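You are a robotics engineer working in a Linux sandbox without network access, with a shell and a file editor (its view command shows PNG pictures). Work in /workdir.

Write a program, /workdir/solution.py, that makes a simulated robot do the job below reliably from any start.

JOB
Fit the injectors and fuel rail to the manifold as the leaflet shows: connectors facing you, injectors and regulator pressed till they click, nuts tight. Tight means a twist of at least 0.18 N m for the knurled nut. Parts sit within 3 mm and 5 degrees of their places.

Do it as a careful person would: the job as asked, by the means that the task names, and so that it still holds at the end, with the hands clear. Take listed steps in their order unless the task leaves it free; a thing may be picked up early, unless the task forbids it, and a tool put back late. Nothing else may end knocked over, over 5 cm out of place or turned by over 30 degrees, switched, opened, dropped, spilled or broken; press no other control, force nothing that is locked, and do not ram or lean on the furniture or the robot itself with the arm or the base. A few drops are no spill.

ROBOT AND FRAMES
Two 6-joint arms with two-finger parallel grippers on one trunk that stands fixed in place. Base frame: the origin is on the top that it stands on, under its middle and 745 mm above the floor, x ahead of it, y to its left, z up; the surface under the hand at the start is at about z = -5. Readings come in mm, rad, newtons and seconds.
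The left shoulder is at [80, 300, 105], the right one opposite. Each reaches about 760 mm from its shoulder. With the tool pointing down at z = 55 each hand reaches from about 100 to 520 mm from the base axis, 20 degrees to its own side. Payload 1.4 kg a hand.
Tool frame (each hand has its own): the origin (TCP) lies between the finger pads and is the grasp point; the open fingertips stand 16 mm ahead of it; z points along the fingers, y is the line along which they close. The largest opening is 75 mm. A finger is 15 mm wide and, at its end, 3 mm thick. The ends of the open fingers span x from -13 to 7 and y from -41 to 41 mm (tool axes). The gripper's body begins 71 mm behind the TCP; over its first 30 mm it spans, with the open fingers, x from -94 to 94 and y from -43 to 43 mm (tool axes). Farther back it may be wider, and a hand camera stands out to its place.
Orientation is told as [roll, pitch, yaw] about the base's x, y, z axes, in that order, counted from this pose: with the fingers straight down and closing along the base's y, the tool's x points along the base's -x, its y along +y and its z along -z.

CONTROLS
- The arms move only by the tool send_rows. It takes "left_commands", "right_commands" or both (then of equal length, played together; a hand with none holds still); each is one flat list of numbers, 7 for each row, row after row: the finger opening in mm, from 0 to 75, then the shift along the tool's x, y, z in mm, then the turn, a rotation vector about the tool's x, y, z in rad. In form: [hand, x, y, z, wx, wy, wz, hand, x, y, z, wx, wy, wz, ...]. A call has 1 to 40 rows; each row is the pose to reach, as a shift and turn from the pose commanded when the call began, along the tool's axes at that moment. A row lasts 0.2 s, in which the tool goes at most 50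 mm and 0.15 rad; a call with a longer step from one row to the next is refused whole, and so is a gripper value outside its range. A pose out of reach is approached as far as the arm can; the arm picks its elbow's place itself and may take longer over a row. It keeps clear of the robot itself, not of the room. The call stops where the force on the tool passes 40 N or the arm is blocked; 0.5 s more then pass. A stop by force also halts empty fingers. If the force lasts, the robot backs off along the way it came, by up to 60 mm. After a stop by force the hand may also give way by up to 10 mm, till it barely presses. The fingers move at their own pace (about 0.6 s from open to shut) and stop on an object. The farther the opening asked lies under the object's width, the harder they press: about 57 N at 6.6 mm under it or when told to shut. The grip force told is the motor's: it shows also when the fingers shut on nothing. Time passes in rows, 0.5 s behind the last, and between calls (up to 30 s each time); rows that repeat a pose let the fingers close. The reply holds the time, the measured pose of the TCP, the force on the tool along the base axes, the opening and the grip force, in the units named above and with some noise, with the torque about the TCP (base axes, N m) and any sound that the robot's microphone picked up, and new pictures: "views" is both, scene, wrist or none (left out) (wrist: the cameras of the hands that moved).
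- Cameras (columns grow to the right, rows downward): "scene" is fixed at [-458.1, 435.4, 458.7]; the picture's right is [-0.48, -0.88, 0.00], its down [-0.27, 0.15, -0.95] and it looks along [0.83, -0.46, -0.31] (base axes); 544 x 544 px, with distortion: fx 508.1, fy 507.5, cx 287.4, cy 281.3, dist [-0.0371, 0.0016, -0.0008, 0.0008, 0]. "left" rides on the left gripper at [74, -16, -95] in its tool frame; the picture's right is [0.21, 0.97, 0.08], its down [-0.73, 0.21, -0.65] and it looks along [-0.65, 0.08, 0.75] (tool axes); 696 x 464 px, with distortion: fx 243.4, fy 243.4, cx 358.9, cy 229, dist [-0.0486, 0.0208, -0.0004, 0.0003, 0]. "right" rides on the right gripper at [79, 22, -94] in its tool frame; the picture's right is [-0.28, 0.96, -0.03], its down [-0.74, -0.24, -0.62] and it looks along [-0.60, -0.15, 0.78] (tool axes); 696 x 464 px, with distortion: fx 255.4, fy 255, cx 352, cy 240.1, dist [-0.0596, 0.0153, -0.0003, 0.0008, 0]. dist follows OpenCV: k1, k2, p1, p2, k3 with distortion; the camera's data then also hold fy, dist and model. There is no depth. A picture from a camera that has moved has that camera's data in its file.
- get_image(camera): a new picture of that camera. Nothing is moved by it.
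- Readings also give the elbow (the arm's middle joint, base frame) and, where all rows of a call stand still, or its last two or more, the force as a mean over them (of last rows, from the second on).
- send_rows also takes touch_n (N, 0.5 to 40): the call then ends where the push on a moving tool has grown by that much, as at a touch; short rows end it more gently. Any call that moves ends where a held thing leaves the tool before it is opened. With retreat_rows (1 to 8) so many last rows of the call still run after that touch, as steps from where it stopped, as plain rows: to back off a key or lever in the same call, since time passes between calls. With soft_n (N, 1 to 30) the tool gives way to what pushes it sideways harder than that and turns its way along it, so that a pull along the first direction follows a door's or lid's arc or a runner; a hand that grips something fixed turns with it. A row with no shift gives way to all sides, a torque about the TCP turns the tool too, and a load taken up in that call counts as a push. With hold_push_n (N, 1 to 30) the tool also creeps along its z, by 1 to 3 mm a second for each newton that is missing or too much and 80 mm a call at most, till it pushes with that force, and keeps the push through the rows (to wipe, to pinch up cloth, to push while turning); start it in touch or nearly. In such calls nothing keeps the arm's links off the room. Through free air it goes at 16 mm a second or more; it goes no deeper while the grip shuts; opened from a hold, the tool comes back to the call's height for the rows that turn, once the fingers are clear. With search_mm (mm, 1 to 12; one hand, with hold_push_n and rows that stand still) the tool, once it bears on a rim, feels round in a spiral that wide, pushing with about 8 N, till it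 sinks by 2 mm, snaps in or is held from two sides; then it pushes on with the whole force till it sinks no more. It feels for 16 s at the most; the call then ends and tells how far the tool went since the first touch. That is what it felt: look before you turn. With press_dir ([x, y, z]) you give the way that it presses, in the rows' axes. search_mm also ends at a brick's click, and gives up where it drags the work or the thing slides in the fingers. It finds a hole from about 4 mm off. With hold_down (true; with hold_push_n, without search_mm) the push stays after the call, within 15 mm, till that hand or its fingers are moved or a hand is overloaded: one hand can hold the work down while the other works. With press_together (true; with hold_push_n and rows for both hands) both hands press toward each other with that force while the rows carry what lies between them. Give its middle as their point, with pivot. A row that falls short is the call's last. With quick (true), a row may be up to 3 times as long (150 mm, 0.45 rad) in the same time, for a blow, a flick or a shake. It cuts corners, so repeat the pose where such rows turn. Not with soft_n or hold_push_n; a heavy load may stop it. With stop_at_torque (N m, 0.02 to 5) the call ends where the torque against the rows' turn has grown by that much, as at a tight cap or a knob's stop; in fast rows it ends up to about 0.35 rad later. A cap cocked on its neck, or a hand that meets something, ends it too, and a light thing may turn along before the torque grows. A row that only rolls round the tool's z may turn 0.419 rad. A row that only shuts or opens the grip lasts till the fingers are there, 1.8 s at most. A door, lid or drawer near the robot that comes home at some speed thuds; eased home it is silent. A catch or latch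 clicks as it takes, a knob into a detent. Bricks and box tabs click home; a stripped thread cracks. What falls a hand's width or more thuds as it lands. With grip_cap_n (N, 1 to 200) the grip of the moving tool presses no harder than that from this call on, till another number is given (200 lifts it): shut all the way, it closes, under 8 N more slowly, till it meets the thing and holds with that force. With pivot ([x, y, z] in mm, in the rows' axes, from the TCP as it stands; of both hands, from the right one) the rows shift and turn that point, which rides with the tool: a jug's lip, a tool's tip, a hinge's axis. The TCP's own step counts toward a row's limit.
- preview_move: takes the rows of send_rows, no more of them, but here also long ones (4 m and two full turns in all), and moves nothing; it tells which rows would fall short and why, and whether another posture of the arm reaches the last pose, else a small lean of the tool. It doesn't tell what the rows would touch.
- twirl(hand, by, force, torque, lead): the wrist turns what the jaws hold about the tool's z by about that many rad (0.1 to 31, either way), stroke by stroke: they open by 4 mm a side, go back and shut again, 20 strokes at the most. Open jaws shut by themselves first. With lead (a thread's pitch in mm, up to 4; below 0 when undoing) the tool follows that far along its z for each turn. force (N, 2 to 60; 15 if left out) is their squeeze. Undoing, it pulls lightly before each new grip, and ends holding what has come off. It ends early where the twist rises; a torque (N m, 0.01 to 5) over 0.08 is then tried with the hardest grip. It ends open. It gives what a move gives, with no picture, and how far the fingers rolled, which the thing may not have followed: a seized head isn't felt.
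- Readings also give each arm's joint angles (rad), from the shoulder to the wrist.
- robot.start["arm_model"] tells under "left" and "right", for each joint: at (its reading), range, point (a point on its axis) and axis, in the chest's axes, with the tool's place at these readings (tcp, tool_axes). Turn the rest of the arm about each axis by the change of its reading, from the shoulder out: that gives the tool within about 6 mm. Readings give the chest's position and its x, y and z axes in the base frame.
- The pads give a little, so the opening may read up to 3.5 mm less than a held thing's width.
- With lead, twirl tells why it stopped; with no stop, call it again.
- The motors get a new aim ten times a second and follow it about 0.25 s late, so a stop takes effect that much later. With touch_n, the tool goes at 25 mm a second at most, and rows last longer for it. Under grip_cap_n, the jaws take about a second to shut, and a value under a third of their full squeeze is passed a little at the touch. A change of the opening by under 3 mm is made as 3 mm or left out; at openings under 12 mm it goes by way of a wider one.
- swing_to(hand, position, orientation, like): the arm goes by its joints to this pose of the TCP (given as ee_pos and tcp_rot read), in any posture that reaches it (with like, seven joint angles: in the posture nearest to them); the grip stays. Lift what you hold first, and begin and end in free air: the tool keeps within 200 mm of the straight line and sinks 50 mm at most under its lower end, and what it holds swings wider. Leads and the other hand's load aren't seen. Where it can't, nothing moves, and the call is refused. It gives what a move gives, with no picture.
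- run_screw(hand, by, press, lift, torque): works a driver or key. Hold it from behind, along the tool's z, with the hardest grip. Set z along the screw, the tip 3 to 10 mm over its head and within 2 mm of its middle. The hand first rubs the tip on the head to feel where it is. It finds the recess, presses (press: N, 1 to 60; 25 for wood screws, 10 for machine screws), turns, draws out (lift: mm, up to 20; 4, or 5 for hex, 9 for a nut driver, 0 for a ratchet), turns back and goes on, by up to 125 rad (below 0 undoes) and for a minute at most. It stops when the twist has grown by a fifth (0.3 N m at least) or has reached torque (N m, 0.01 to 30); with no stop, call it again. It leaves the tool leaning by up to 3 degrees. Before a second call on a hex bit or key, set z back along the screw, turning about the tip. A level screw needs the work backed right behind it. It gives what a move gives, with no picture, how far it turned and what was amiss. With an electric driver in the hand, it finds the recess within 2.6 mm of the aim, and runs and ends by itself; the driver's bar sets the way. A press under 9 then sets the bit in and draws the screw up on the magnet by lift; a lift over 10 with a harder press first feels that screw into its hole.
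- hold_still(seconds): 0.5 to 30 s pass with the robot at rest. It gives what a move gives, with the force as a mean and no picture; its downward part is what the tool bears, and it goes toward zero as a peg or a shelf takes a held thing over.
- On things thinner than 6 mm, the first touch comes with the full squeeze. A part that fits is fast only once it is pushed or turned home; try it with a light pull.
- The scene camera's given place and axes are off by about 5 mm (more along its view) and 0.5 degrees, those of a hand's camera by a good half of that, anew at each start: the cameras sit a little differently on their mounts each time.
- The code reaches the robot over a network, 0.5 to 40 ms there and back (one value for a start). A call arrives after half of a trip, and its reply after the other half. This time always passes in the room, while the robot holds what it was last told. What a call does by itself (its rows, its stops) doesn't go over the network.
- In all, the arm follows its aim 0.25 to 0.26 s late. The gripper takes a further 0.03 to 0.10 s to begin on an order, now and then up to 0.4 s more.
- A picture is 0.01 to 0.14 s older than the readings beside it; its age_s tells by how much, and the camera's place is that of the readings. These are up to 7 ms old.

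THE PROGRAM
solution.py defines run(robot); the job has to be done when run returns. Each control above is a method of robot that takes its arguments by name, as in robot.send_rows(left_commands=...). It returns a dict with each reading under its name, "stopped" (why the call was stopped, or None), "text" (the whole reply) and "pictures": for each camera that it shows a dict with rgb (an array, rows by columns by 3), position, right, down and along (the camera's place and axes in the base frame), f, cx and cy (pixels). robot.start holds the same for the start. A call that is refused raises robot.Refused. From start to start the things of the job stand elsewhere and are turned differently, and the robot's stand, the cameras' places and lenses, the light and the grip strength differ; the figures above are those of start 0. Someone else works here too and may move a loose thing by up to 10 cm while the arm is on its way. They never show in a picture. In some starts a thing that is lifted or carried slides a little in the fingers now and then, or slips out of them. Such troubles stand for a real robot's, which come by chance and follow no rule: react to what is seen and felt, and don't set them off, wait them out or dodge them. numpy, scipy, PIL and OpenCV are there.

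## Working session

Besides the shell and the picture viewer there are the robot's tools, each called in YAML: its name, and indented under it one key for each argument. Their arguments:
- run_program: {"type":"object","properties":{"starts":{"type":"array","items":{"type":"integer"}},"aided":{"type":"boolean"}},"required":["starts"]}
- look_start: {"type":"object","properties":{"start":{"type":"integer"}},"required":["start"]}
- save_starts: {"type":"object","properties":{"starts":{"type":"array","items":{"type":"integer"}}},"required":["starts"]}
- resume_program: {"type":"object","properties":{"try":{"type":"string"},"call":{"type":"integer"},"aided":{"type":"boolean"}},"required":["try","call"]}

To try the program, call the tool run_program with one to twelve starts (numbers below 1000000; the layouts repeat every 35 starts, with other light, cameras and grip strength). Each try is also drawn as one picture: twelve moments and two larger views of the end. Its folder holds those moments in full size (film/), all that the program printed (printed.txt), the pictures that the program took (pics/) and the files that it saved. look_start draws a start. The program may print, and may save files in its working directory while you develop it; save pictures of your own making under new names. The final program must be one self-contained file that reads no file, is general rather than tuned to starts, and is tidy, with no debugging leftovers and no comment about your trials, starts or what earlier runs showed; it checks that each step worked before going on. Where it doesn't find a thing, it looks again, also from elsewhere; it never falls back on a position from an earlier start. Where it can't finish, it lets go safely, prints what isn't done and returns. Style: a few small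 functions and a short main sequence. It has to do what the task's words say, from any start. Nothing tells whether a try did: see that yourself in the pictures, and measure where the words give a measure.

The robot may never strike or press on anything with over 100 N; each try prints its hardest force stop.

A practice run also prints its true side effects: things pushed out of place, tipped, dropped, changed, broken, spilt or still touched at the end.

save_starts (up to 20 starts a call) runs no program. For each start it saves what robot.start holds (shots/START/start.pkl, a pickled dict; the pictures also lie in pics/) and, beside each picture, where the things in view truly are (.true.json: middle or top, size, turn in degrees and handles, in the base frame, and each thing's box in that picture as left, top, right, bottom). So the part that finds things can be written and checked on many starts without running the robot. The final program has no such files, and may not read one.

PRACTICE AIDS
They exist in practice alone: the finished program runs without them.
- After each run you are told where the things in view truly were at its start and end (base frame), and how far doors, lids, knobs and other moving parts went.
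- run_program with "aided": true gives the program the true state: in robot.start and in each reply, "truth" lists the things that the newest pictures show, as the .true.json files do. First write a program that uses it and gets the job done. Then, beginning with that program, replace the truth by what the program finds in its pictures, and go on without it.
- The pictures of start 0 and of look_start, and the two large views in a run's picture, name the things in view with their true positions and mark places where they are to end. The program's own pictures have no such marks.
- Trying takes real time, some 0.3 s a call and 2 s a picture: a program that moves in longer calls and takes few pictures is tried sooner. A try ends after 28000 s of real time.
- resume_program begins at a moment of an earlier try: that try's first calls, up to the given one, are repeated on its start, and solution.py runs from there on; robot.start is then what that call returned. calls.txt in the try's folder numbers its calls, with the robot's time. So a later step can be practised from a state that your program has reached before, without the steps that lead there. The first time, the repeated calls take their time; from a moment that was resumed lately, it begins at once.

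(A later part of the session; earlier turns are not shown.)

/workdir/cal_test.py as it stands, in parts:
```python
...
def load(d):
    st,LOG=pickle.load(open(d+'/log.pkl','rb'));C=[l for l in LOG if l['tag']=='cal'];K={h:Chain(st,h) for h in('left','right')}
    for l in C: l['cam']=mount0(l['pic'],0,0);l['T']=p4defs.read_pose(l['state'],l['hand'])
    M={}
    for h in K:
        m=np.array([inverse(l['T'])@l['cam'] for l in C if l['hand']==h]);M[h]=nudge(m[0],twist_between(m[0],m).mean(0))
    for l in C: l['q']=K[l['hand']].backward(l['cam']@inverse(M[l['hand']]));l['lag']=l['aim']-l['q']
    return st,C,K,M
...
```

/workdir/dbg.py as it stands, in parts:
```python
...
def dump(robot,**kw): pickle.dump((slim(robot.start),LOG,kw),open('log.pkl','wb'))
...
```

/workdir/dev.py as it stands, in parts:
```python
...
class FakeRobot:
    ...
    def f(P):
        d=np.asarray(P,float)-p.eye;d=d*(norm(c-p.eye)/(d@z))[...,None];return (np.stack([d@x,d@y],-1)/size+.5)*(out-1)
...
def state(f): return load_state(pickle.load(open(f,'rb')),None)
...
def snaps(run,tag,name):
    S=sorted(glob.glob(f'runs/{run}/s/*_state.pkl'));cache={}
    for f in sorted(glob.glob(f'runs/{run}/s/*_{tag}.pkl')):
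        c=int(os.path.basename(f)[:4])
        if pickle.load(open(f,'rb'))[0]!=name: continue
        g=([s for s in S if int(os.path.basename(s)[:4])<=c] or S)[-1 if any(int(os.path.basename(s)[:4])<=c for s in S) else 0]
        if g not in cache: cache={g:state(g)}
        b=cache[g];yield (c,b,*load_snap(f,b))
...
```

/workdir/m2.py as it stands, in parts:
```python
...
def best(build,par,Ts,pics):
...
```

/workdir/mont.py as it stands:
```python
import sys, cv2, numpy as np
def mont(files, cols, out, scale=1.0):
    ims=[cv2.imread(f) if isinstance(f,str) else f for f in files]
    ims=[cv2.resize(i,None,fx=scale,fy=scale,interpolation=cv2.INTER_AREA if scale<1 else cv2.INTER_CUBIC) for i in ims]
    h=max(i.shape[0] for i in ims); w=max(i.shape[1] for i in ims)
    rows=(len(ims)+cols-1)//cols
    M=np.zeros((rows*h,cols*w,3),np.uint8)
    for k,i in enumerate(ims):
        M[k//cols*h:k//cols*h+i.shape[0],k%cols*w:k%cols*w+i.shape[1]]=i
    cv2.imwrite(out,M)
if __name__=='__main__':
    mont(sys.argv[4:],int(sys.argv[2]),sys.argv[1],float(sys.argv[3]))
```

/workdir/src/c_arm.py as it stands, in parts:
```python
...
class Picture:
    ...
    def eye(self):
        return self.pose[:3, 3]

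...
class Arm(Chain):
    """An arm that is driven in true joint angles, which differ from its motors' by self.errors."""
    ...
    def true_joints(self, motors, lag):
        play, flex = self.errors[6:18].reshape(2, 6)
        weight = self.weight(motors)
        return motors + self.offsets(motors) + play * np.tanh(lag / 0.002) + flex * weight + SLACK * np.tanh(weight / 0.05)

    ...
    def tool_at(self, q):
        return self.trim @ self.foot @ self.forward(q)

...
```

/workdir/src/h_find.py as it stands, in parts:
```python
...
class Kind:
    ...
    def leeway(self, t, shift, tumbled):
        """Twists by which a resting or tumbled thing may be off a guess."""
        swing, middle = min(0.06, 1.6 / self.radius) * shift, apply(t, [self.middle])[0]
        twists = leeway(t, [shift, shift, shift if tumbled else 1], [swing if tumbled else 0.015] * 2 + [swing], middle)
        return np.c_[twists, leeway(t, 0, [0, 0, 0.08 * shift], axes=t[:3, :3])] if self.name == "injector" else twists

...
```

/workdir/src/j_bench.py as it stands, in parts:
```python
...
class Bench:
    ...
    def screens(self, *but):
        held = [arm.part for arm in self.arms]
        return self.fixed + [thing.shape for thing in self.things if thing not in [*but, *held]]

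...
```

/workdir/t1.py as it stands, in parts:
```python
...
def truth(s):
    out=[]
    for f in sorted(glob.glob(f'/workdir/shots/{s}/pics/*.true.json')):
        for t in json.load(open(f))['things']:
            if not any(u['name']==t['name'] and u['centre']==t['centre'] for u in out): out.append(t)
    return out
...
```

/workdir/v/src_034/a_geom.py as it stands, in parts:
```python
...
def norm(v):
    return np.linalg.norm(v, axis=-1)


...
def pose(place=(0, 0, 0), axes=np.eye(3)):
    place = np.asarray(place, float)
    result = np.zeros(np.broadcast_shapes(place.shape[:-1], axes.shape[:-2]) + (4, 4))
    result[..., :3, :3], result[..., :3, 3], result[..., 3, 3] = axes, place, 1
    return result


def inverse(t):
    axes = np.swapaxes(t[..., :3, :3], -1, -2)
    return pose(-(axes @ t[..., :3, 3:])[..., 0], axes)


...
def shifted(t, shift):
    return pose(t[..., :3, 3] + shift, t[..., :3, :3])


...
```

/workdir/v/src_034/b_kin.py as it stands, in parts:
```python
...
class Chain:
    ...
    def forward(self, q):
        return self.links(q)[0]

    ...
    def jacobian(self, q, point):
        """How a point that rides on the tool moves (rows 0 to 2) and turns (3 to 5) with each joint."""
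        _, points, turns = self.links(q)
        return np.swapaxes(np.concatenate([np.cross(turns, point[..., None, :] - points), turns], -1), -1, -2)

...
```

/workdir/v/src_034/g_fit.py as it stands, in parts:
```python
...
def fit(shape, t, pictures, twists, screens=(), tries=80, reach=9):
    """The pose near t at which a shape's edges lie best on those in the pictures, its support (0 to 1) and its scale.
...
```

View /workdir/v/a.png

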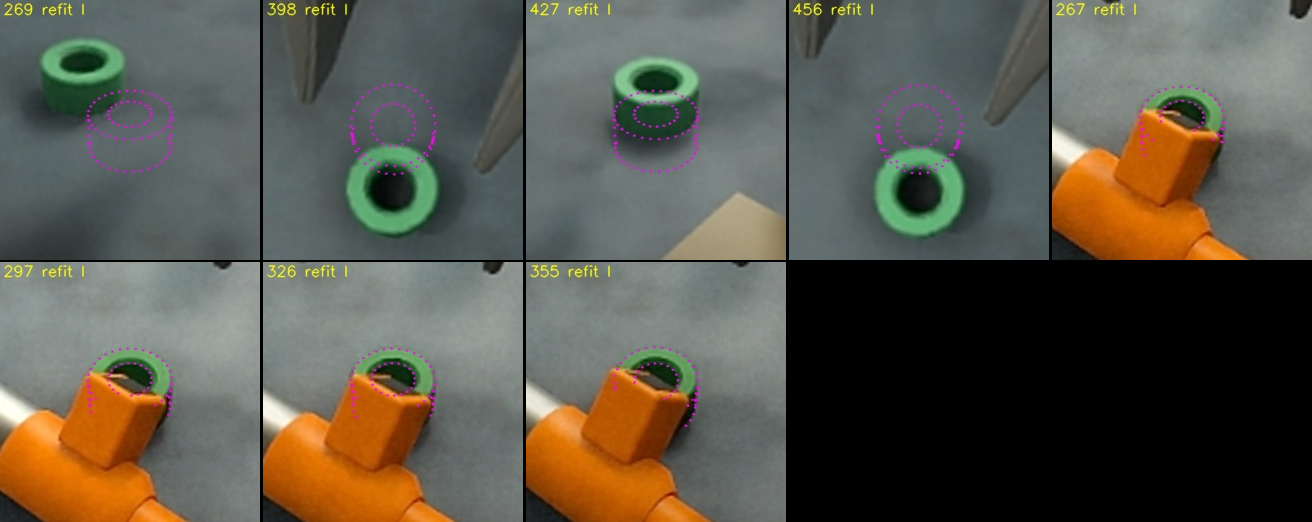

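```bash
cd /workdir; cat > k3.py <<'E'
from dev import *
for run in sys.argv[1:]:
  for c,b,kind,t,P in snaps(run,'refit','seal'):
    if len(P)>1 or t[0,3]<500: continue
    p=P[0];a=p.arm
    sh=np.linalg.inv(a.jacobian(p.motors,Z)+1e-9*np.eye(6))@a.zeroing
    th=min(b.things,key=lambda x:norm(x.middle-t[:3,3])+100*(x.kind is not kind));best=(0,)
    t0=pose([616,219.5,0] if '17' in run else [565.5,258.6,0])
    for d in itertools.product([-16,-8,0,8,16],repeat=2):
        t1=shifted(t0,[*d,0]);f=fit(kind.shape,t1,P,leeway(t1,[6,6,6],0.01),b.screens(th),20,12)
        if f[1]>best[0]: best=(f[1],f[0])
    print(c,p.motors,'shift',sh*1000,'seen-true',(best[1]-t0)[:3,3],'%.2f'%best[0])
  print(a.zeroing,a.errors[:6])
E
python3 k3.py 037_start17 037_start15 | cut -c1-200 | head -50; cat src/b_kin.py src/d_cal.py
```

```text
269 [0.21 1.04 0.59 1.12 1.88 0.61] shift [  12.74 -187.58  357.99 -166.67    4.95   12.33] seen-true [ 5.28 12.99  6.7 ] 0.67
398 [ 0.34  1.12  0.53  1.4   1.98 -1.87] shift [  17.13 -208.    405.02 -189.52    1.51   18.64] seen-true [ 2.7  11.73  5.84] 0.71
427 [ 0.14  0.94  0.78  0.95  1.54 -0.01] shift [  10.55 -130.59  240.34 -110.01    4.76    9.41] seen-true [4.99 7.28 4.  ] 0.70
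456 [ 0.35  1.09  0.56  1.38  1.98 -1.88] shift [  17.55 -185.67  358.37 -165.04    1.94   19.05] seen-true [ 2.82 11.18  5.78] 0.82
585 [ 0.12  0.99  0.68  1.06  1.46 -0.17] shift [   9.83 -158.8   297.66 -139.87    3.98    9.05] seen-true [6.   9.14 4.77] 0.67
614 [ 0.1   1.04  0.57  1.14  1.32 -0.37] shift [   8.97 -206.18  394.96 -190.87    3.42    8.55] seen-true [ 5.87 11.14  6.78] 0.70
643 [ 0.34  1.09  0.56  1.38  1.99 -1.88] shift [  17.42 -184.83  356.68 -164.09    1.99   18.97] seen-true [ 2.87 10.87  5.47] 0.79
672 [ 0.11  1.04  0.57  1.15  1.33 -0.4 ] shift [   9.25 -208.09  398.73 -192.73    3.49    8.82] seen-true [ 5.7  10.83  6.94] 0.67
801 [0.19 0.97 0.71 1.04 1.82 0.48] shift [  12.19 -142.79  265.34 -119.75    5.     11.46] seen-true [4.8  9.74 4.81] 0.65
930 [ 0.33  1.08  0.58  1.37  1.97 -1.92] shift [  17.03 -180.72  348.13 -160.25    1.86   18.38] seen-true [ 2.92 10.77  4.98] 0.74
959 [0.27 0.9  0.87 0.92 2.11 0.85] shift [  14.93 -105.17  188.79  -75.66    6.58   15.59] seen-true [3.7  6.86 2.5 ] 0.68
1098 [ 0.38  1.09  0.63  1.31  2.12 -1.79] shift [  18.33 -151.1   290.19 -127.87    2.08   21.39] seen-true [ 6.21 14.08  5.22] 0.82
1127 [0.15 0.96 0.75 0.97 1.62 0.11] shift [  10.77 -136.54  252.45 -115.47    4.87    9.61] seen-true [ 9.48 12.79  4.06] 0.69
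1156 [0.18 1.08 0.48 1.18 1.71 0.25] shift [  11.5  -267.16  520.31 -251.61    4.44   10.72] seen-true [10.07 19.44  8.17] 0.70
1185 [ 0.1   0.98  0.71  1.01  1.34 -0.34] shift [   8.95 -150.95  281.73 -132.64    3.85    8.29] seen-true [10.47 12.04  3.64] 0.66
1314 [ 0.32  1.12  0.51  1.4   1.96 -1.92] shift [  16.43 -221.8   432.39 -203.89    1.81   17.65] seen-true [ 6.93 17.12  6.38] 0.73
1343 [0.16 0.93 0.79 0.94 1.69 0.22] shift [  11.26 -127.9   234.29 -105.19    5.29   10.01] seen-true [ 8.98 12.27  3.15] 0.66
1372 [ 0.11  1.09  0.49  1.18  1.36 -0.38] shift [   9.12 -272.68  531.42 -260.54    3.41    8.65] seen-true [10.07 17.76  8.36] 0.64
1401 [0.19 0.98 0.7  1.01 1.83 0.47] shift [  12.18 -145.78  271.66 -122.97    5.28   11.35] seen-true [ 8.19 14.61  4.7 ] 0.66
1430 [ 0.33  1.08  0.59  1.35  1.97 -1.93] shift [  16.89 -175.41  337.37 -154.83    2.14   18.21] seen-true [ 6.48 15.14  5.3 ] 0.76
1433 [ 0.09  1.07  0.52  1.16  1.36 -0.37] shift [   8.62 -241.63  467.63 -227.73    3.28    8.16] seen-true [10.75 16.58  7.12] 0.68
1462 [0.2  1.05 0.55 1.15 1.89 0.61] shift [  12.4  -205.82  394.73 -185.11    4.78   12.06] seen-true [ 8.54 18.24  6.93] 0.67
1592 [0.19 1.03 0.59 1.12 1.89 0.62] shift [  12.16 -186.7   355.64 -165.29    4.76   11.77] seen-true [ 8.99 17.87  6.  ] 0.65
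1621 [ 0.32  1.08  0.59  1.34  1.97 -1.94] shift [  16.78 -173.52  333.34 -152.76    2.15   18.07] seen-true [ 6.54 14.79  3.71] 0.76
1650 [0.15 0.96 0.73 0.98 1.61 0.1 ] shift [  10.8  -141.07  261.56 -120.06    4.89    9.63] seen-true [ 9.13 12.72  3.9 ] 0.67
[-18.42  -2.86   0.35   0.     0.     0.  ] [-0.02  0.   -0.01 -0.06 -0.07 -0.14]
267 [ 0.12  0.88  0.81  1.11  1.63 -0.04] shift [ -16.25  108.78 -172.64   62.95   -5.4   -15.36] seen-true [1.17 2.85 0.94] 0.49
297 [0.11 0.89 0.79 1.11 1.65 0.01] shift [ -16.14  111.85 -179.07   66.01   -5.42  -15.25] seen-true [1.1  1.57 2.21] 0.50
326 [ 0.11  0.92  0.75  1.14  1.64 -0.03] shift [ -16.04  119.36 -194.84   74.46   -5.23  -15.2 ] seen-true [3.53 1.68 0.05] 0.52
355 [0.13 0.85 0.88 1.06 1.69 0.03] shift [ -16.8    99.61 -153.41   51.91   -5.91  -15.84] seen-true [ 2.62  0.58 -0.55] 0.51
385 [ 0.11  0.88  0.83  1.1   1.64 -0.05] shift [ -16.22  107.39 -169.87   61.47   -5.44  -15.32] seen-true [-0.64  1.3   3.82] 0.46
415 [0.11 0.94 0.72 1.16 1.66 0.04] shift [ -15.97  125.88 -209.07   81.79   -4.99  -15.24] seen-true [2.38 1.99 2.36] 0.49
445 [0.12 0.88 0.81 1.1  1.67 0.01] shift [ -16.4   108.83 -172.91   62.5    -5.56  -15.51] seen-true [ 3.74  1.68 -0.57] 0.50
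474 [ 0.12  0.88  0.81  1.1   1.65 -0.02] shift [ -16.32  108.55 -172.08   62.26   -5.59  -15.39] seen-true [1.84 1.62 0.96] 0.51
503 [0.11 0.78 1.   0.97 1.65 0.03] shift [ -16.65   89.24 -130.43   40.04   -6.41  -15.4 ] seen-true [-0.1  -0.27  1.16] 0.55
532 [0.14 0.85 0.87 1.08 1.73 0.07] shift [ -17.2    99.75 -153.77   51.51   -5.92  -16.34] seen-true [ 2.68  0.21 -0.65] 0.54
561 [0.12 0.88 0.81 1.1  1.66 0.04] shift [ -16.28  108.33 -171.7    61.93   -5.54  -15.38] seen-true [ 3.88  1.55 -0.92] 0.51
590 [0.14 0.99 0.62 1.22 1.74 0.06] shift [ -16.56  148.11 -255.1   104.37   -5.13  -15.96] seen-true [2.35 3.15 2.87] 0.55
619 [0.13 0.8  0.95 1.01 1.7  0.06] shift [ -17.02   92.35 -137.59   43.24   -6.23  -15.96] seen-true [ 0.27 -0.49  0.28] 0.58
648 [0.11 0.86 0.82 1.1  1.67 0.06] shift [ -16.29  107.09 -168.42   59.85   -5.73  -15.32] seen-true [ 2.93  1.35 -0.25] 0.57
678 [0.11 0.92 0.75 1.14 1.66 0.04] shift [ -16.01  119.72 -195.79   74.73   -5.26  -15.18] seen-true [2.83 1.91 1.64] 0.49
707 [0.11 0.92 0.74 1.15 1.66 0.01] shift [ -16.06  121.01 -198.43   76.11   -5.21  -15.25] seen-true [3.22 2.48 1.  ] 0.48
1175 [0.11 0.91 0.77 1.13 1.66 0.04] shift [ -16.05  116.32 -188.65   71.01   -5.21  -15.23] seen-true [0.17 1.82 3.62] 0.49
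1204 [0.11 0.91 0.77 1.13 1.66 0.02] shift [ -16.07  115.74 -187.39   70.35   -5.25  -15.25] seen-true [3.1  2.05 0.57] 0.52
1233 [0.11 0.92 0.75 1.14 1.66 0.03] shift [ -16.07  118.92 -194.5    74.21   -5.12  -15.29] seen-true [ 5.    2.   -0.57] 0.47
1262 [ 0.11  0.92  0.75  1.14  1.64 -0.03] shift [ -16.03  119.86 -196.     75.07   -5.23  -15.2 ] seen-true [3.48 2.08 0.47] 0.48
1292 [0.11 0.96 0.68 1.19 1.64 0.01] shift [ -15.72  134.37 -226.2    90.75   -4.91  -14.98] seen-true [2.3  2.93 2.57] 0.48
1321 [0.11 0.92 0.75 1.14 1.66 0.03] shift [ -16.06  119.28 -194.76   74.09   -5.23  -15.25] seen-true [0.83 1.71 2.96] 0.52
1351 [ 0.11  0.93  0.73  1.15  1.64 -0.04] shift [ -16.    123.22 -203.07   78.79   -5.17  -15.18] seen-true [1.55 1.87 2.44] 0.47
[17.3   6.16 -6.13  0.    0.    0.  ] [-0.03  0.01 -0.02  0.09 -0.08  0.05]


# ---------------------------------------------------------------- kinematics

JOINTS = [0, 1, 3, 4, 5, 6]
SHOULDER, UPPER_ARM, FOREARM, FOREARM_BEND, WRIST = 20.0, 264.0, 252.24, -0.2402, 74.0
WRIST_TO_TCP = np.array([44.0, 0.0, 166.27])


class Chain:
    """One arm: a turret, three parallel joints, a side tilt and a roll."""

    def __init__(self, start, name):
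        model = start["arm_model"][name]
        self.side, self.limits = np.sign(model["axis"][0][2]), np.array(model["range"])[JOINTS]
        self.base = np.round(np.add(model["point"][0][:2] + [0], start["chest position"]))

    def links(self, q):
        """The tool's pose, and a point on each joint's axis with that axis."""
        q1, q2, q3, q4, q5, q6 = np.moveaxis(np.asarray(q, float), -1, 0)
        turret = about(Z, self.side * q1)
        pitched = turret @ about(Y, q2 + q3 + q4 - np.pi)
        axes = pitched @ about(X, self.side * (np.pi / 2 - q5)) @ about(Z, -self.side * q6) @ DOWN
        shoulder = self.base + SHOULDER * turret[..., 0]
        elbow = shoulder + UPPER_ARM * (turret @ about(Y, q2))[..., 2]
        wrist = elbow + FOREARM * (turret @ about(Y, q2 + q3 + FOREARM_BEND))[..., 2]
        centre = wrist - WRIST * pitched[..., 2]
        points = np.stack([self.base + 0 * elbow, shoulder, elbow, wrist, centre, centre], -2)
        turns = np.stack([self.side * turret[..., 2], *[turret[..., 1]] * 3,
                          -self.side * pitched[..., 0], self.side * axes[..., 2]], -2)
        return pose(centre + axes @ WRIST_TO_TCP, axes), points, turns

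    def forward(self, q):
        return self.links(q)[0]

    def backward(self, t):
        """Joint angles for tool poses; NaN where they are too far."""
        centre = t[..., :3, 3] - t[..., :3, :3] @ WRIST_TO_TCP - self.base
        heading = np.arctan2(centre[..., 1], centre[..., 0])
        m = about(Z, -heading) @ t[..., :3, :3] @ DOWN
        pitch, tilt = np.arctan2(m[..., 0, 2], m[..., 2, 2]), -np.arcsin(np.clip(m[..., 1, 2], -1, 1))
        out = norm(centre[..., :2]) - SHOULDER + WRIST * np.sin(pitch)
        up = centre[..., 2] + WRIST * np.cos(pitch)
        cosine = (out ** 2 + up ** 2 - UPPER_ARM ** 2 - FOREARM ** 2) / (2 * UPPER_ARM * FOREARM)
        elbow = np.arccos(np.where(abs(cosine) < 1, cosine, np.nan))
        q2 = np.arctan2(out, up) - np.arctan2(FOREARM * np.sin(elbow), UPPER_ARM + FOREARM * np.cos(elbow))
        q3 = elbow - FOREARM_BEND
        return np.stack([self.side * heading, q2, q3, pitch + np.pi - q2 - q3, np.pi / 2 - self.side * tilt,
                         -self.side * np.arctan2(m[..., 1, 0], m[..., 1, 1])], -1)

    def jacobian(self, q, point):
        """How a point that rides on the tool moves (rows 0 to 2) and turns (3 to 5) with each joint."""
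        _, points, turns = self.links(q)
        return np.swapaxes(np.concatenate([np.cross(turns, point[..., None, :] - points), turns], -1), -1, -2)

    def weight(self, q):
        """Roughly the torques (N m) that the arm's own weight puts on the joints."""
        tool, points, turns = self.links(q)
        centres = np.stack([points[..., 1:3, :].mean(-2), points[..., 2:4, :].mean(-2), points[..., 4, :],
                            points[..., 4, :] + 60 * tool[..., :3, 2]], -2)
        borne = np.array([12, 10, 5, 8]) * (np.arange(6)[:, None] <= [1, 2, 3, 5])
        moments = borne @ centres - borne.sum(1)[:, None] * points
        return (np.cross(moments, -Z) * turns).sum(-1) / 1000


# ---------------------------------------------------------------- self-calibration

# Motor angles from which a hand camera sees its half of the bench; both arms use them, mirrored.
SURVEY = np.array([
    [0.47, 0.35, 1.47, 1.37, 0.80, 1.17], [0.51, 0.39, 1.25, 1.04, 0.85, 1.77], [-0.25, 0.26, 1.25, 1.44, 0.95, 1.83],
    [-0.39, 0.37, 1.46, 1.34, 0.78, 1.40], [0.35, -0.50, 2.17, 0.92, 0.99, 1.89], [-0.70, -0.80, 2.31, 1.16, 0.90, 1.89],
    [-0.65, -0.28, 1.99, 1.17, 0.81, 1.45], [-0.55, -0.18, 1.70, 1.40, 1.37, 0.28], [-0.16, -0.65, 2.20, 1.40, 2.40, -0.56],
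    [0.14, -0.16, 1.99, 1.35, 2.25, -1.85], [0.18, 0.20, 1.61, 1.43, 2.28, -1.39], [-0.03, 0.33, 1.34, 1.27, 1.98, -1.81],
    [0.66, -0.42, 2.12, 1.36, 2.36, -1.53], [0.92, 0.16, 1.73, 1.43, 2.40, -1.53], [0.60, 0.10, 1.40, 1.45, 1.57, 0.00],
    [0.10, 0.10, 1.40, 1.45, 1.57, 0.00]])
PARK = np.array([-0.3, -0.6, 1.9, 1.3, 1.57, 0.0])


def lift_clear(arm):
    arm.glide([arm.aim - [0, 0.25, 0, 0, 0, 0]], opening=0)
    arm.recall_aim()
    arm.glide([PARK])


def survey(arms, variety):
    """Has each hand take pictures of its half of the bench."""
    pictures = []
    for arm in arms:
        for aim in SURVEY - variety * RANDOM.uniform([-1, 0, 0, 0, 0, -2], [1, 1, 0, 1, 0, 2], SURVEY.shape):
            arm.glide([aim], speed=40, rest=1)
            pictures.append(arm.look())
        arm.glide([PARK])
    return pictures


def features(picture):
    grey = cv2.createCLAHE(2, (6, 4)).apply(cv2.cvtColor(picture.rgb, cv2.COLOR_RGB2GRAY))
    points, looks = cv2.SIFT_create(2000, contrastThreshold=0.015).detectAndCompute(grey, None)
    return picture.sights(np.array([p.pt for p in points]) - 0.25), np.sqrt(looks / looks.sum(1, keepdims=True))


def matches(pictures):
    """Pairs of picture numbers, and the directions in which both see one point."""
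    found, pairs = [features(p) for p in pictures], []
    for i, j in itertools.combinations(range(len(pictures)), 2):
        if pictures[i].pose[:3, 2] @ pictures[j].pose[:3, 2] < 0.3:
            continue
        alike = found[i][1] @ found[j][1].T
        mate, best = alike.argmax(1), alike.max(1)
        good = alike.argmax(0)[mate] == np.arange(len(mate))
        alike[np.arange(len(mate)), mate] = 0
        good &= (1 - best < 0.6 * (1 - alike.max(1))) & (norm(found[i][0] - found[j][0][mate]) > 0.02)
        a, b = found[i][0][good], found[j][0][mate[good]]
        if len(a) >= 15:
            mask = cv2.findEssentialMat(a[:, :2], b[:, :2], np.eye(3), cv2.USAC_ACCURATE, 0.999, 0.004)[1]
            kept = np.flatnonzero(mask) if mask is not None and mask.sum() >= 12 else []
            pairs += [np.r_[i, j, a[k], b[k]] for k in kept[::len(kept) // 60 + 1]]
    pairs = np.array(pairs)
    return pairs[:, 0].astype(int), pairs[:, 1].astype(int), pairs[:, 2:5], pairs[:, 5:]


def calibrate(arms, pictures):
    """Sets the arms' errors so that rays to matched points meet, with the bench at z = 0. Returns those points."""
    i, j, a, b = matches(pictures)
    motors, lags = np.array([p.motors for p in pictures]), np.array([p.lag for p in pictures])

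    def rays(x):
        poses = np.zeros((len(pictures), 4, 4))
        for arm, part in zip(arms, x.reshape(2, -1)):
            arm.assume(USUAL_ERRORS + ERROR_SPREAD * part)
            own = [p.arm is arm for p in pictures]
            poses[own] = arm.tool_at(arm.true_joints(motors[own], lags[own])) @ arm.mount
        return (poses[i, :3, 3], poses[j, :3, 3] - poses[i, :3, 3],
                np.einsum("nab,nb->na", poses[i, :3, :3], a), np.einsum("nab,nb->na", poses[j, :3, :3], b))

    def misses(x):
        _, baseline, u, v = rays(x)
        across = np.cross(baseline, u)
        return 250 * (across * v).sum(1) / np.hypot(norm(across), norm(np.cross(baseline, v)))

    def residuals(x, scale):
        miss = misses(x) / scale
        return np.r_[np.sign(miss) * scale * np.sqrt(np.log1p(miss ** 2)) / 2, x]

    x = np.zeros(2 * len(USUAL_ERRORS))
    for scale in (10, 2, 0.6):
        x = least_squares(residuals, x, args=(scale,), method="lm", ftol=1e-5).x
    eye, baseline, u, v = rays(x)
    normal = np.cross(u, v)
    points = eye + u * ((np.cross(baseline, v) * normal).sum(1) / norm(normal) ** 2)[:, None]
    points = points[(abs(misses(x)) < 1) & (norm(np.cross(unit(u), unit(v))) > 0.2)]
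    level = inverse(bench_plane(points))
    for arm in arms:
        arm.foot = level @ arm.foot
    for picture in pictures:
        picture.locate()
    return apply(level, points)


def bench_plane(points):
    """A pose on the plane in which most of the low points lie."""
    points = points[(abs(points - [300, 0, 0]) < [300, 550, 30]).all(1)]
    terms = np.c_[points[:, :2], np.ones(len(points))]
    plane = np.array([0, 0, np.percentile(points[:, 2], 30)])
    for scale in np.geomspace(5, 1.5, 20):
        trust = 1 / (1 + ((points[:, 2] - terms @ plane) / scale) ** 2)
        plane = np.linalg.lstsq(terms * trust[:, None], points[:, 2] * trust, rcond=None)[0]
    return pose([0, 0, plane[2]], spin([plane[1], -plane[0], 0]))
```

```bash
cd /workdir; cat > k3.py <<'E'
from dev import *
D=[]
for run,t0,last in (('037_start17',[616,219.5,0],960),('037_start15',[565.5,258.6,0],720)):
  for c,b,kind,t,P in snaps(run,'refit','seal'):
    if len(P)>1 or t[0,3]<500 or c>last: continue
    p=P[0];a=p.arm
    th=min(b.things,key=lambda x:norm(x.middle-t[:3,3])+100*(x.kind is not kind));best=(0,)
    for d in itertools.product([-8,0,8,16],repeat=2):
        t1=shifted(pose(t0),[*d,0]);f=fit(kind.shape,t1,P,leeway(t1,[6,6,6],0.05),b.screens(th),20,12)
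        if f[1]>best[0]: best=(f[1],f[0])
    D.append((run,c,a.name,p.motors,p.lag,inverse(p.pose)@best[1],np.array(t0,float)))
pickle.dump(D,open('v/k3.pkl','wb'))
E
python3 k3.py; cat > k4.py <<'E'
from dev import *
D=pickle.load(open('v/k3.pkl','rb'));B={r:state(f'runs/{r}/s/0072_state.pkl') for r in {d[0] for d in D}}
def sh(self,m,lam=0):
    J=self.jacobian(m,self.forward(m)[:3,3])*np.repeat([.001,1],3)[:,None];e=self.zeroing*.001
    return J.T@np.linalg.solve(J@J.T+lam**2*np.eye(6),e),J
def scale(v,c): return v/max(abs(v).max()/c,1)
def dls(self,m,lam,w):
    J=sh(self,m)[1];e=self.zeroing*.001+J@self.errors[:6];W=np.repeat([1,w],3);J=J*W[:,None];return J.T@np.linalg.solve(J@J.T+lam**2*np.eye(6),e*W)
M={'now':lambda s,m:s.errors[:6]+scale(sh(s,m)[0],.14),'none':lambda s,m:s.errors[:6]+sh(s,m)[0]}
for c in .14,.16,.175,.2,.25:
    M['all%.3f'%c]=lambda s,m,c=c:scale(s.errors[:6]+sh(s,m)[0],c)
M['each']=lambda s,m:np.clip(s.errors[:6]+sh(s,m)[0],-.2,.2)
for l in .01,.02: M['dls%.2f'%l]=lambda s,m,l=l:dls(s,m,l,1)
for n,f in M.items():
    Arm.offsets=f;R=[]
    for run,c,h,m,lag,loc,t0 in D:
        a=[a for a in B[run].arms if a.name==h][0];T=a.tool_at(a.true_joints(m,lag))@a.mount@loc;R.append(np.r_[T[:3,3]-t0,57*T[:2,2]])
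    R=np.array(R);k=np.array([d[0][-1]=='7' for d in D]);print('%-9s'%n,R[k].mean(0).round(1),R[k].std(0).round(1),'|',R[~k].mean(0).round(1),R[~k].std(0).round(1))
E
python3 k4.py
```

```text
Traceback (most recent call last):
  File "/workdir/k4.py", line 2, in <module>
    D=pickle.load(open('v/k3.pkl','rb'));B={r:state(f'runs/{r}/s/0072_state.pkl') for r in {d[0] for d in D}}
                                              ~~~~~^^^^^^^^^^^^^^^^^^^^^^^^^^^^^^
  File "/workdir/dev.py", line 58, in state
    def state(f): return load_state(pickle.load(open(f,'rb')),None)
                                                ~~~~^^^^^^^^
FileNotFoundError: [Errno 2] No such file or directory: 'runs/037_start17/s/0072_state.pkl'
```

```bash
cd /workdir; sed -i "s#state(f'runs/{r}/s/0072_state.pkl')#state(sorted(glob.glob(f'runs/{r}/s/*_state.pkl'))[0])#" k4.py; python3 k4.py
```

```text
now       [ 4.5 10.2  5.5  0.   0.7] [1.6 1.8 1.4 0.9 2. ] | [ 2.2  1.4  0.9 -0.1  0.2] [1.4 1.  1.5 1.1 0.7]
none      [-10.9   9.7   3.3   0.1   0.7] [4.9 2.1 0.5 0.9 2. ] | [ 4.8  2.8 -0.7 -0.1  0.2] [2.3 1.7 1.3 1.1 0.7]
all0.140  [-8.  11.5  3.3  1.4 -0.1] [3.6 4.2 3.1 1.1 1.3] | [ 7.7  2.2  2.1 -1.4 -1. ] [3.5 1.4 1.6 1.2 0.8]
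all0.160  [-8.2 11.3  3.4  1.2 -0. ] [3.5 3.9 2.8 1.  1.4] | [ 6.7  2.4  1.1 -0.9 -0.5] [3.5 1.5 1.6 1.2 0.9]
all0.175  [-8.3 11.1  3.5  1.1  0. ] [3.4 3.8 2.5 0.9 1.4] | [ 6.   2.6  0.4 -0.6 -0.2] [3.3 1.5 1.6 1.2 0.8]
all0.200  [-8.6 10.9  3.6  0.9  0.1] [3.5 3.5 2.1 0.9 1.5] | [ 5.2  2.7 -0.3 -0.2  0.1] [2.9 1.6 1.5 1.1 0.8]
all0.250  [-9.2 10.5  3.7  0.6  0.3] [3.6 2.9 1.5 0.8 1.7] | [ 4.8  2.8 -0.7 -0.1  0.2] [2.4 1.7 1.3 1.1 0.7]
each      [11.4  4.1 40.3 -5.   1.9] [ 5.7  2.5 19.3  2.3  2.8] | [ 2.8  3.  -2.9  0.4  0.2] [3.7 2.  4.8 1.6 0.7]
dls0.01   [-9.1  9.2  4.   0.1  0.7] [4.  1.9 0.8 0.9 2. ] | [ 4.5  2.8 -0.9 -0.1  0.2] [2.3 1.7 1.3 1.1 0.7]
dls0.02   [-5.3  8.1  5.6  0.1  0.7] [2.7 1.5 1.4 0.9 2. ] | [ 3.8  2.9 -1.2 -0.1  0.2] [2.2 1.8 1.3 1.1 0.7]
```

```bash
cd /workdir; cat src/g_fit.py; A=1490 N=40 W=210 ./lg 037_start20 'plan|MISHAP|grip|stock' | sed -E 's/stock.*(regulator\[[^]]*\]).*/stock \1/' | cut -c1-200
```

```text
# ---------------------------------------------------------------- fitting shapes to pictures

def leeway(t, shift, turn, about_point=None, axes=np.eye(3)):
    """Twists (columns) by which a pose may be off: shifts along the given axes and turns about them."""
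    lever = t[:3, 3] - (t[:3, 3] if about_point is None else about_point)
    turns = axes * turn
    twists = np.block([[axes * shift, np.cross(turns.T, lever).T], [np.zeros((3, 3)), turns], [np.zeros((1, 6))]])
    return twists[:, twists.any(0)]


def outline(shape, t, picture, screens=()):
    """The edges that a picture should show of a shape: points, pixels, normals and weights."""
    eye = apply(np.linalg.inv(t), [picture.eye])[0]
    points, ways = shape.edges(eye)
    world = apply(t, points)
    shown = np.flatnonzero(picture.shows(world))
    shown = shown[~shape.hides(eye, points[shown])]
    for screen in screens:
        shown = shown[~screen.hides(picture.eye, world[shown])]
    pixels = picture.project(world[shown])
    along = picture.project(world[shown] + 0.2 * ways[shown] @ t[:3, :3].T) - pixels
    return world[shown], pixels, unit(along[:, ::-1] * [1, -1]), np.minimum(1, 5 * norm(along))


def edge_peaks(picture, pixels, normals, steps):
    """At each step along each normal: how clear an edge lies there, and exactly where."""
    across = pixels[:, None] + np.r_[steps[0] - 1, steps[0] - 0.5, steps, steps[-1] + 0.5, steps[-1] + 1][:, None] * normals[:, None]
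    a, b = (picture.sample(across + side * normals[:, None, ::-1] * [1, -1]) for side in (-0.8, 0.8))
    change = norm((a + b)[:, 2:] - (a + b)[:, :-2]) / 2
    before, peak, after = change[:, :-2], change[:, 1:-1], change[:, 2:]
    clear = np.maximum(peak - 0.6 * norm(a - b)[:, 2:-2], 0) * (peak > before) * (peak >= after)
    exact = steps + np.clip((after - before) / (4 * np.maximum(2 * peak - before - after, 1e-6)), -0.25, 0.25)
    return clear ** 2 / (clear ** 2 + 2.5 ** 2) * (0.6 + 0.4 * clear / (clear + 10)), exact


def edge_pass(shape, t, pictures, twists, screens, guesses, reach, blurs):
    """Moves guesses (multiples of the twists) to where edges agree. Returns the best, its support and its firmness."""
    steps, rows = np.arange(-2 * int(reach), 2 * int(reach) + 1) / 2, []
    for picture in pictures:
        points, pixels, normals, weights = outline(shape, t, picture, screens)
        if len(points) > 8:
            slope = ((picture.project(points[:, None] + 0.1 * np.eye(3)) - pixels[:, None]) * normals[:, None]).sum(-1) / 0.1
            lever = points - t[:3, 3]
            rows.append((np.c_[slope, np.cross(lever, slope), (lever * slope).sum(1)] @ twists,
                         weights / np.sqrt(1 + weights.sum() / 40), *edge_peaks(picture, pixels, normals, steps)))
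    if not rows:
        return guesses[0], 0.0, np.eye(twists.shape[1])
    slopes, weights, clear, exact = map(np.concatenate, zip(*rows))
    size, lines, centre = twists.shape[1], np.arange(len(slopes)), guesses[0]
    squares = (slopes[:, :, None] * slopes[:, None]).reshape(len(slopes), -1)
    for blur in blurs:
        kernel = np.exp(-((steps[:, None] - steps) / blur) ** 2 / 2)
        found = clear @ kernel
        target = (clear * exact) @ kernel / (found + 1e-6)
        found[:, [0, -1]] = 0
        for _ in range(4):
            index = np.clip(np.rint(2 * ((guesses - centre) @ slopes.T - steps[0])), 0, len(steps) - 1).astype(int)
            near = found[lines, index]
            trust = weights * near / (near + 0.3) / (0.25 + 0.25 * blur ** 2)
            firmness = (trust @ squares).reshape(-1, size, size) + np.eye(size)
            guesses = centre + np.linalg.solve(firmness, ((trust * target[lines, index]) @ slopes - centre)[..., None])[..., 0]
        support = np.minimum(near, 1) @ weights
        order = np.argsort(0.3 * (guesses ** 2).sum(1) - support)[:len(guesses) // 2 + 1]
        guesses = guesses[order]
    return guesses[0], support[order[0]] / weights.sum(), firmness[order[0]]


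def fit(shape, t, pictures, twists, screens=(), tries=80, reach=9):
    """The pose near t at which a shape's edges lie best on those in the pictures, its support (0 to 1) and its scale.

    A seventh row of the twists lets the scale change.
    """
    x = np.zeros(twists.shape[1])
    passes = [(tries, reach, np.geomspace(reach / 3, 0.9, 6)), (tries // 8, 4, (1.3, 1.0, 0.8)), (0, 3, (0.8, 0.7))]
    for count, reach, blurs in passes[tries == 0:]:
        guesses = x + np.random.default_rng(0).normal(size=(count + 1, len(x))) * (np.arange(count + 1) > 0)[:, None] * (1 if count == tries else 0.2)
        change = twists @ x
        x, support, _ = edge_pass(shape.moved(scale=1 + change[6]) if change[6] else shape, nudge(t, change[:6]), pictures,
                                  twists, screens, guesses, reach, blurs)
    change = twists @ x
    return nudge(t, change[:6]), support, 1 + change[6]
1506 2402 plan regulator [181.97 -176.36 19.73] direct 3.26 right hold 1 pitch 68 [372.03 -344.02 147.39]
1514 2422 MISHAP the right arm stopped: a row fell short [set_in bring take settle trace play check] [([183 -176 13] tilt 104 yaw 147 [-19 45])]
1517 2425 plan regulator [183.33 -175.1 21.32] direct 4.76 right hold 1 pitch 68 [372.03 -344.02 147.39]
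1523 2430 MISHAP the right arm stopped: a row fell short [set_in bring take settle trace play check] [([183 -176 13] tilt 104 yaw 147 [-19 45])]
1526 2433 plan regulator [181.41 -175.35 20.06] direct 4.88 right hold 1 pitch 68 [372.03 -344.02 147.39]
1537 2444 MISHAP the right arm stopped: a row fell short [set_in bring take settle trace play check] [([183 -176 12] tilt 104 yaw 146 [-19 44])]
1563 2489 stock rail[366. -201. 132.] seal[358. -67. 49.] seal[363. -146. 48.] seal[367. -225. 48.] injector stand[400. 88. 15.] regulator stand[250. -493. 9.] injector[355. -68. 91.] injector[363. -2
1563 2489 plan regulator [182.93 -178.28 21.21] direct 4.83 right hold 1 pitch 68 [372.03 -344.02 147.39]
1576 2512 grip regulator width 31.8 of 32.7 41.5 off [-0.72 0.86 -0.34]
1579 2520 MISHAP the right arm stopped: stopped in row 4 (right hand): the held thing left the tool
1609 2562 stock rail[366. -201. 132.] seal[358. -67. 49.] seal[363. -146. 48.] seal[367. -225. 48.] injector stand[400. 88. 15.] regulator stand[250. -493. 9.] injector[355. -68. 91.] injector[363. -2
1707 2759 stock rail[366. -201. 132.] seal[358. -67. 49.] seal[363. -146. 48.] seal[367. -225. 48.] injector stand[400. 88. 15.] regulator stand[250. -493. 9.] injector[355. -68. 91.] injector[363. -2
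1806 2971 stock rail[366. -201. 132.] seal[358. -67. 49.] seal[363. -146. 48.] seal[367. -225. 48.] injector stand[400. 88. 15.] regulator stand[250. -493. 9.] injector[355. -68. 91.] injector[363. -2
1905 3202 stock rail[366. -201. 132.] seal[358. -67. 49.] seal[363. -146. 48.] seal[367. -225. 48.] injector stand[400. 88. 15.] regulator stand[250. -493. 9.] injector[355. -68. 91.] injector[363. -2
2006 3410 stock rail[366. -201. 132.] seal[358. -67. 49.] seal[363. -146. 48.] seal[367. -225. 48.] injector stand[400. 88. 15.] regulator stand[250. -493. 9.] injector[355. -68. 91.] injector[363. -2
```

```bash
cd /workdir; A=940 N=16 W=150 ./lg 037_start16 'plan|MISHAP'; ls runs/037_start16/s | grep state | awk '$1>"0930"' | head -4; ls runs/037_start20/s | grep -E 'search|state' | awk '$1>"1490"' | tr '\n' ' '; ./lg 037_start22; N=8 A=300 W=210 ./lg 037_start11 'inspect inj.*True'
```

```text
949 1593 plan rail [308.78 -172.59 22.7 ] relay 0.03 right hold 0 pitch 0 [213.19 27.39 0. ]
973 1640 plan rail [215.36 15.2 22.62] relay 0.00 left hold 0 pitch 0 [279.63 174.45 0. ]
998 1682 plan rail [283.19 186.3 22.62] relay 0.00 left hold 0 pitch 0 [238.21 10.72 0. ]
1022 1713 plan rail [236.37 -1.52 22.62] relay 0.00 left hold 0 pitch 0 [170.86 73.16 0. ]
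1044 1742 plan rail [174.47 61.32 22.62] relay 0.00 left hold 0 pitch 0 [232.33 68.52 0. ]
1068 1767 MISHAP the rail cant be brought to its place [set_in bring] [([249 65 23] tilt 0 yaw -91 [-2 48])]
1068 1767 plan rail [233.86 56.24 22.62] relay 0.00 right hold 0 pitch 0 [240.09 27.97 0. ]
1094 1806 plan rail [239.03 15.63 22.62] relay 0.00 right hold 0 pitch 0 [155.36 47.89 0. ]
1121 1834 plan rail [156.04 35.54 22.62] relay 0.00 right hold 0 pitch 0 [197.63 30. 0. ]
1134 1850 MISHAP the right arm stopped: stopped in row 4 (right hand): the held thing left the tool
1169 1888 plan rail [183.02 27. 22.22] relay 0.00 right hold 0 pitch 0 [165.49 98.09 0. ]
1194 1928 plan rail [165. 85.73 22.62] relay 0.00 right hold 0 pitch 0 [178.29 47.06 0. ]
1217 1952 plan rail [176.81 34.77 22.62] relay 0.00 right hold 0 pitch 0 [233.92 26.43 0. ]
1240 1982 plan rail [231.5 14.29 22.62] relay 0.00 right hold 0 pitch 0 [219.46 -23.48 0. ]
1265 2013 plan rail [218.99 -35.84 22.62] relay 0.00 right hold 0 pitch 0 [197.59 -108.1 0. ]
1286 2047 MISHAP the rail cant be brought to its place [set_in bring] [([187 -115 23] tilt 0 yaw 123 [-2 48])]
0949_state.pkl
1068_state.pkl
1134_state.pkl
1286_state.pkl
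1506_state.pkl 1514_state.pkl 1523_state.pkl 1537_state.pkl 1563_search.pkl 1579_state.pkl 1609_search.pkl 1707_search.pkl 1806_search.pkl 1905_search.pkl 2006_search.pkl 197 352 MISHAP the fingers missed the seal [set_in bring take] [([235 338 -3] tilt 0 yaw -137 [-8 2])]
267 449 !! send_rows stopped in row 12 (right hand): the force on the tool passed its limit at 40 N 
267 449 MISHAP the right arm stopped: stopped in row 12 (right hand): the force on the tool passed its limit at 40 N 
510 838 !! send_rows None heard: snap
578 939 !! send_rows None heard: snap
679 1087 !! send_rows None heard: snap
720 1150 !! send_rows None right hand out of reach approached as far as the arm can: row 2 (row 2: the arm would meet the robots body; short by 5 mm and 0 rad)
720 1150 MISHAP the right arm stopped: a row fell short [set_in bring take settle trace play check] [([250 167 2] tilt 90 yaw -88 [-10 13])]
781 1238 !! send_rows None heard: snap
1363 2004 !! send_rows stopped in row 1 (right hand): the held thing left the tool
1363 2004 MISHAP the right arm stopped: stopped in row 1 (right hand): the held thing left the tool
1739 2541 MISHAP the regulator is gone [set_in bring take] [([120 -48 12] tilt 104 yaw 119 [-23 46])]
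1825 2678 !! send_rows None heard: snap
452 694 inspect injector aside 0.3 height 0.1 tilt 0.5 yaw -0.7 True [([370 131 71] tilt 1 yaw -84 [25 117])]
548 844 inspect injector aside 0.3 height 0.1 tilt 0.7 yaw -0.5 True [([379 52 71] tilt 1 yaw -84 [25 117])]
647 998 inspect injector aside 0.5 height 0.3 tilt 0.6 yaw -0.4 True [([388 -27 71] tilt 1 yaw -84 [25 117])]
743 1143 inspect injector aside 0.7 height 0.4 tilt 0.7 yaw -1 True [([397 -105 71] tilt 1 yaw -85 [25 117])]
```

```bash
cd /workdir; A=262 N=8 W=250 ./lg 037_start22 '.'; python3 - <<'E'
import pickle,glob
for f in sorted(glob.glob('runs/03[2-7]*/truth.pkl')):
    sc,T=pickle.load(open(f,'rb'));R=[t for t in T if 'fuel' in t['name']]
    if R: print(f[5:16],R[-1]['yaw'],sorted({(t['centre'][1],round(t['yaw']-R[-1]['yaw'],1)) for t in T if 'orange' in t['name']}))
E
```

```text
262 442 register right 0.51 [0.02 -0.8 -0.57 1.52 -0.78 0.03]
266 446 settle right 4 [0.88 -0.28 -0.35] [2.61 -1.96 -2.7 1.28 4.37 0.98]
267 449 !! send_rows stopped in row 12 (right hand): the force on the tool passed its limit at 40 N 
267 449 MISHAP the right arm stopped: stopped in row 12 (right hand): the force on the tool passed its limit at 40 N 
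267 449 == state mishap cpu 206 real 1117
270 452 reach seal 1.20 right hold 0 pitch 0 turn 0
271 453 travel right 1 [0.76 0.08 1.85 1.23 1.56 -1.77]
274 457 register right 0.49 [-0.21 0.11 0.15 -3.23 -1.92 -0.16]
032_start0/ -78.0 [(51.0, 140.0), (115.0, 221.0), (116.0, 179.0), (182.0, 4.0)]
032_start1/ -80.0 [(-71.0, 2.0), (6.0, 2.0), (84.0, 1.0), (318.0, 90.0)]
032_start13 -89.0 [(89.0, 127.0), (173.0, 243.0), (193.0, 269.0), (224.0, 82.0)]
032_start2/ 94.0 [(-152.0, -46.0), (-70.0, -177.0), (-10.0, 8.0), (68.0, -61.0)]
032_start4/ -81.0 [(-193.0, 0.0), (-122.0, 0.0), (-51.0, -2.0), (19.0, 0.0)]
033_start0/ -79.0 [(-182.0, 1.0), (-103.0, 0.0), (-25.0, 1.0), (53.0, 1.0)]
033_start1/ -80.0 [(-30.0, 31.0), (158.0, 186.0), (166.0, 217.0), (318.0, 90.0)]
033_start2/ 94.0 [(-227.0, -179.0), (-148.0, -177.0), (-70.0, -177.0), (-10.0, 4.0)]
033_start5/ -101.0 [(-34.0, 1.0), (47.0, -1.0), (127.0, 1.0), (207.0, -1.0)]
033_start6/ -78.0 [(-216.0, 0.0), (-140.0, -1.0), (-64.0, 1.0), (13.0, 0.0)]
033_start7/ -78.0 [(-107.0, 0.0), (-37.0, 0.0), (33.0, 0.0), (104.0, 1.0)]
033_start8/ -80.0 [(-151.0, -1.0), (-72.0, 0.0), (7.0, 0.0), (86.0, 0.0)]
034_start12 -84.0 [(-235.0, 0.0), (-158.0, 1.0), (-81.0, 0.0), (-5.0, 0.0)]
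034_start13 -89.0 [(-244.0, 0.0), (-162.0, -1.0), (-81.0, 0.0), (2.0, 0.0)]
035_start14 -103.0 [(53.0, 191.0), (89.0, 29.0), (114.0, 41.0), (129.0, -62.0)]
035_start18 -95.0 [(-87.0, 0.0), (-11.0, -1.0), (64.0, 0.0), (139.0, 0.0)]
035_start9/ -98.0 [(-191.0, 0.0), (-121.0, -1.0), (-51.0, -1.0), (19.0, 0.0)]
037_start11 -84.0 [(-105.0, 1.0), (-27.0, 0.0), (52.0, 0.0), (131.0, -4.0)]
037_start14 -103.0 [(54.0, 192.0), (89.0, 28.0), (114.0, 41.0), (129.0, -62.0)]
037_start15 -81.0 [(-86.0, 18.0), (-17.0, 252.0), (270.0, 228.0), (341.0, 175.0)]
037_start16 -130.0 [(-307.0, 51.0), (-227.0, 51.0), (-147.0, 51.0), (-67.0, 51.0)]
037_start17 173.0 [(35.0, -136.0), (67.0, -5.0), (207.0, -214.0), (297.0, -306.0)]
037_start19 -92.0 [(-258.0, 0.0), (-177.0, -1.0), (-96.0, 0.0), (-14.0, -1.0)]
037_start20 -87.0 [(-305.0, 1.0), (-225.0, -1.0), (-146.0, 0.0), (-68.0, 1.0)]
037_start21 -100.0 [(-40.0, 0.0), (30.0, 0.0), (100.0, 1.0), (169.0, 1.0)]
037_start22 -102.0 [(-202.0, 0.0), (-126.0, 0.0), (-50.0, 0.0), (26.0, 0.0)]
037_start3/ -97.0 [(-115.0, 1.0), (-43.0, 0.0), (30.0, 1.0), (103.0, 1.0)]
```

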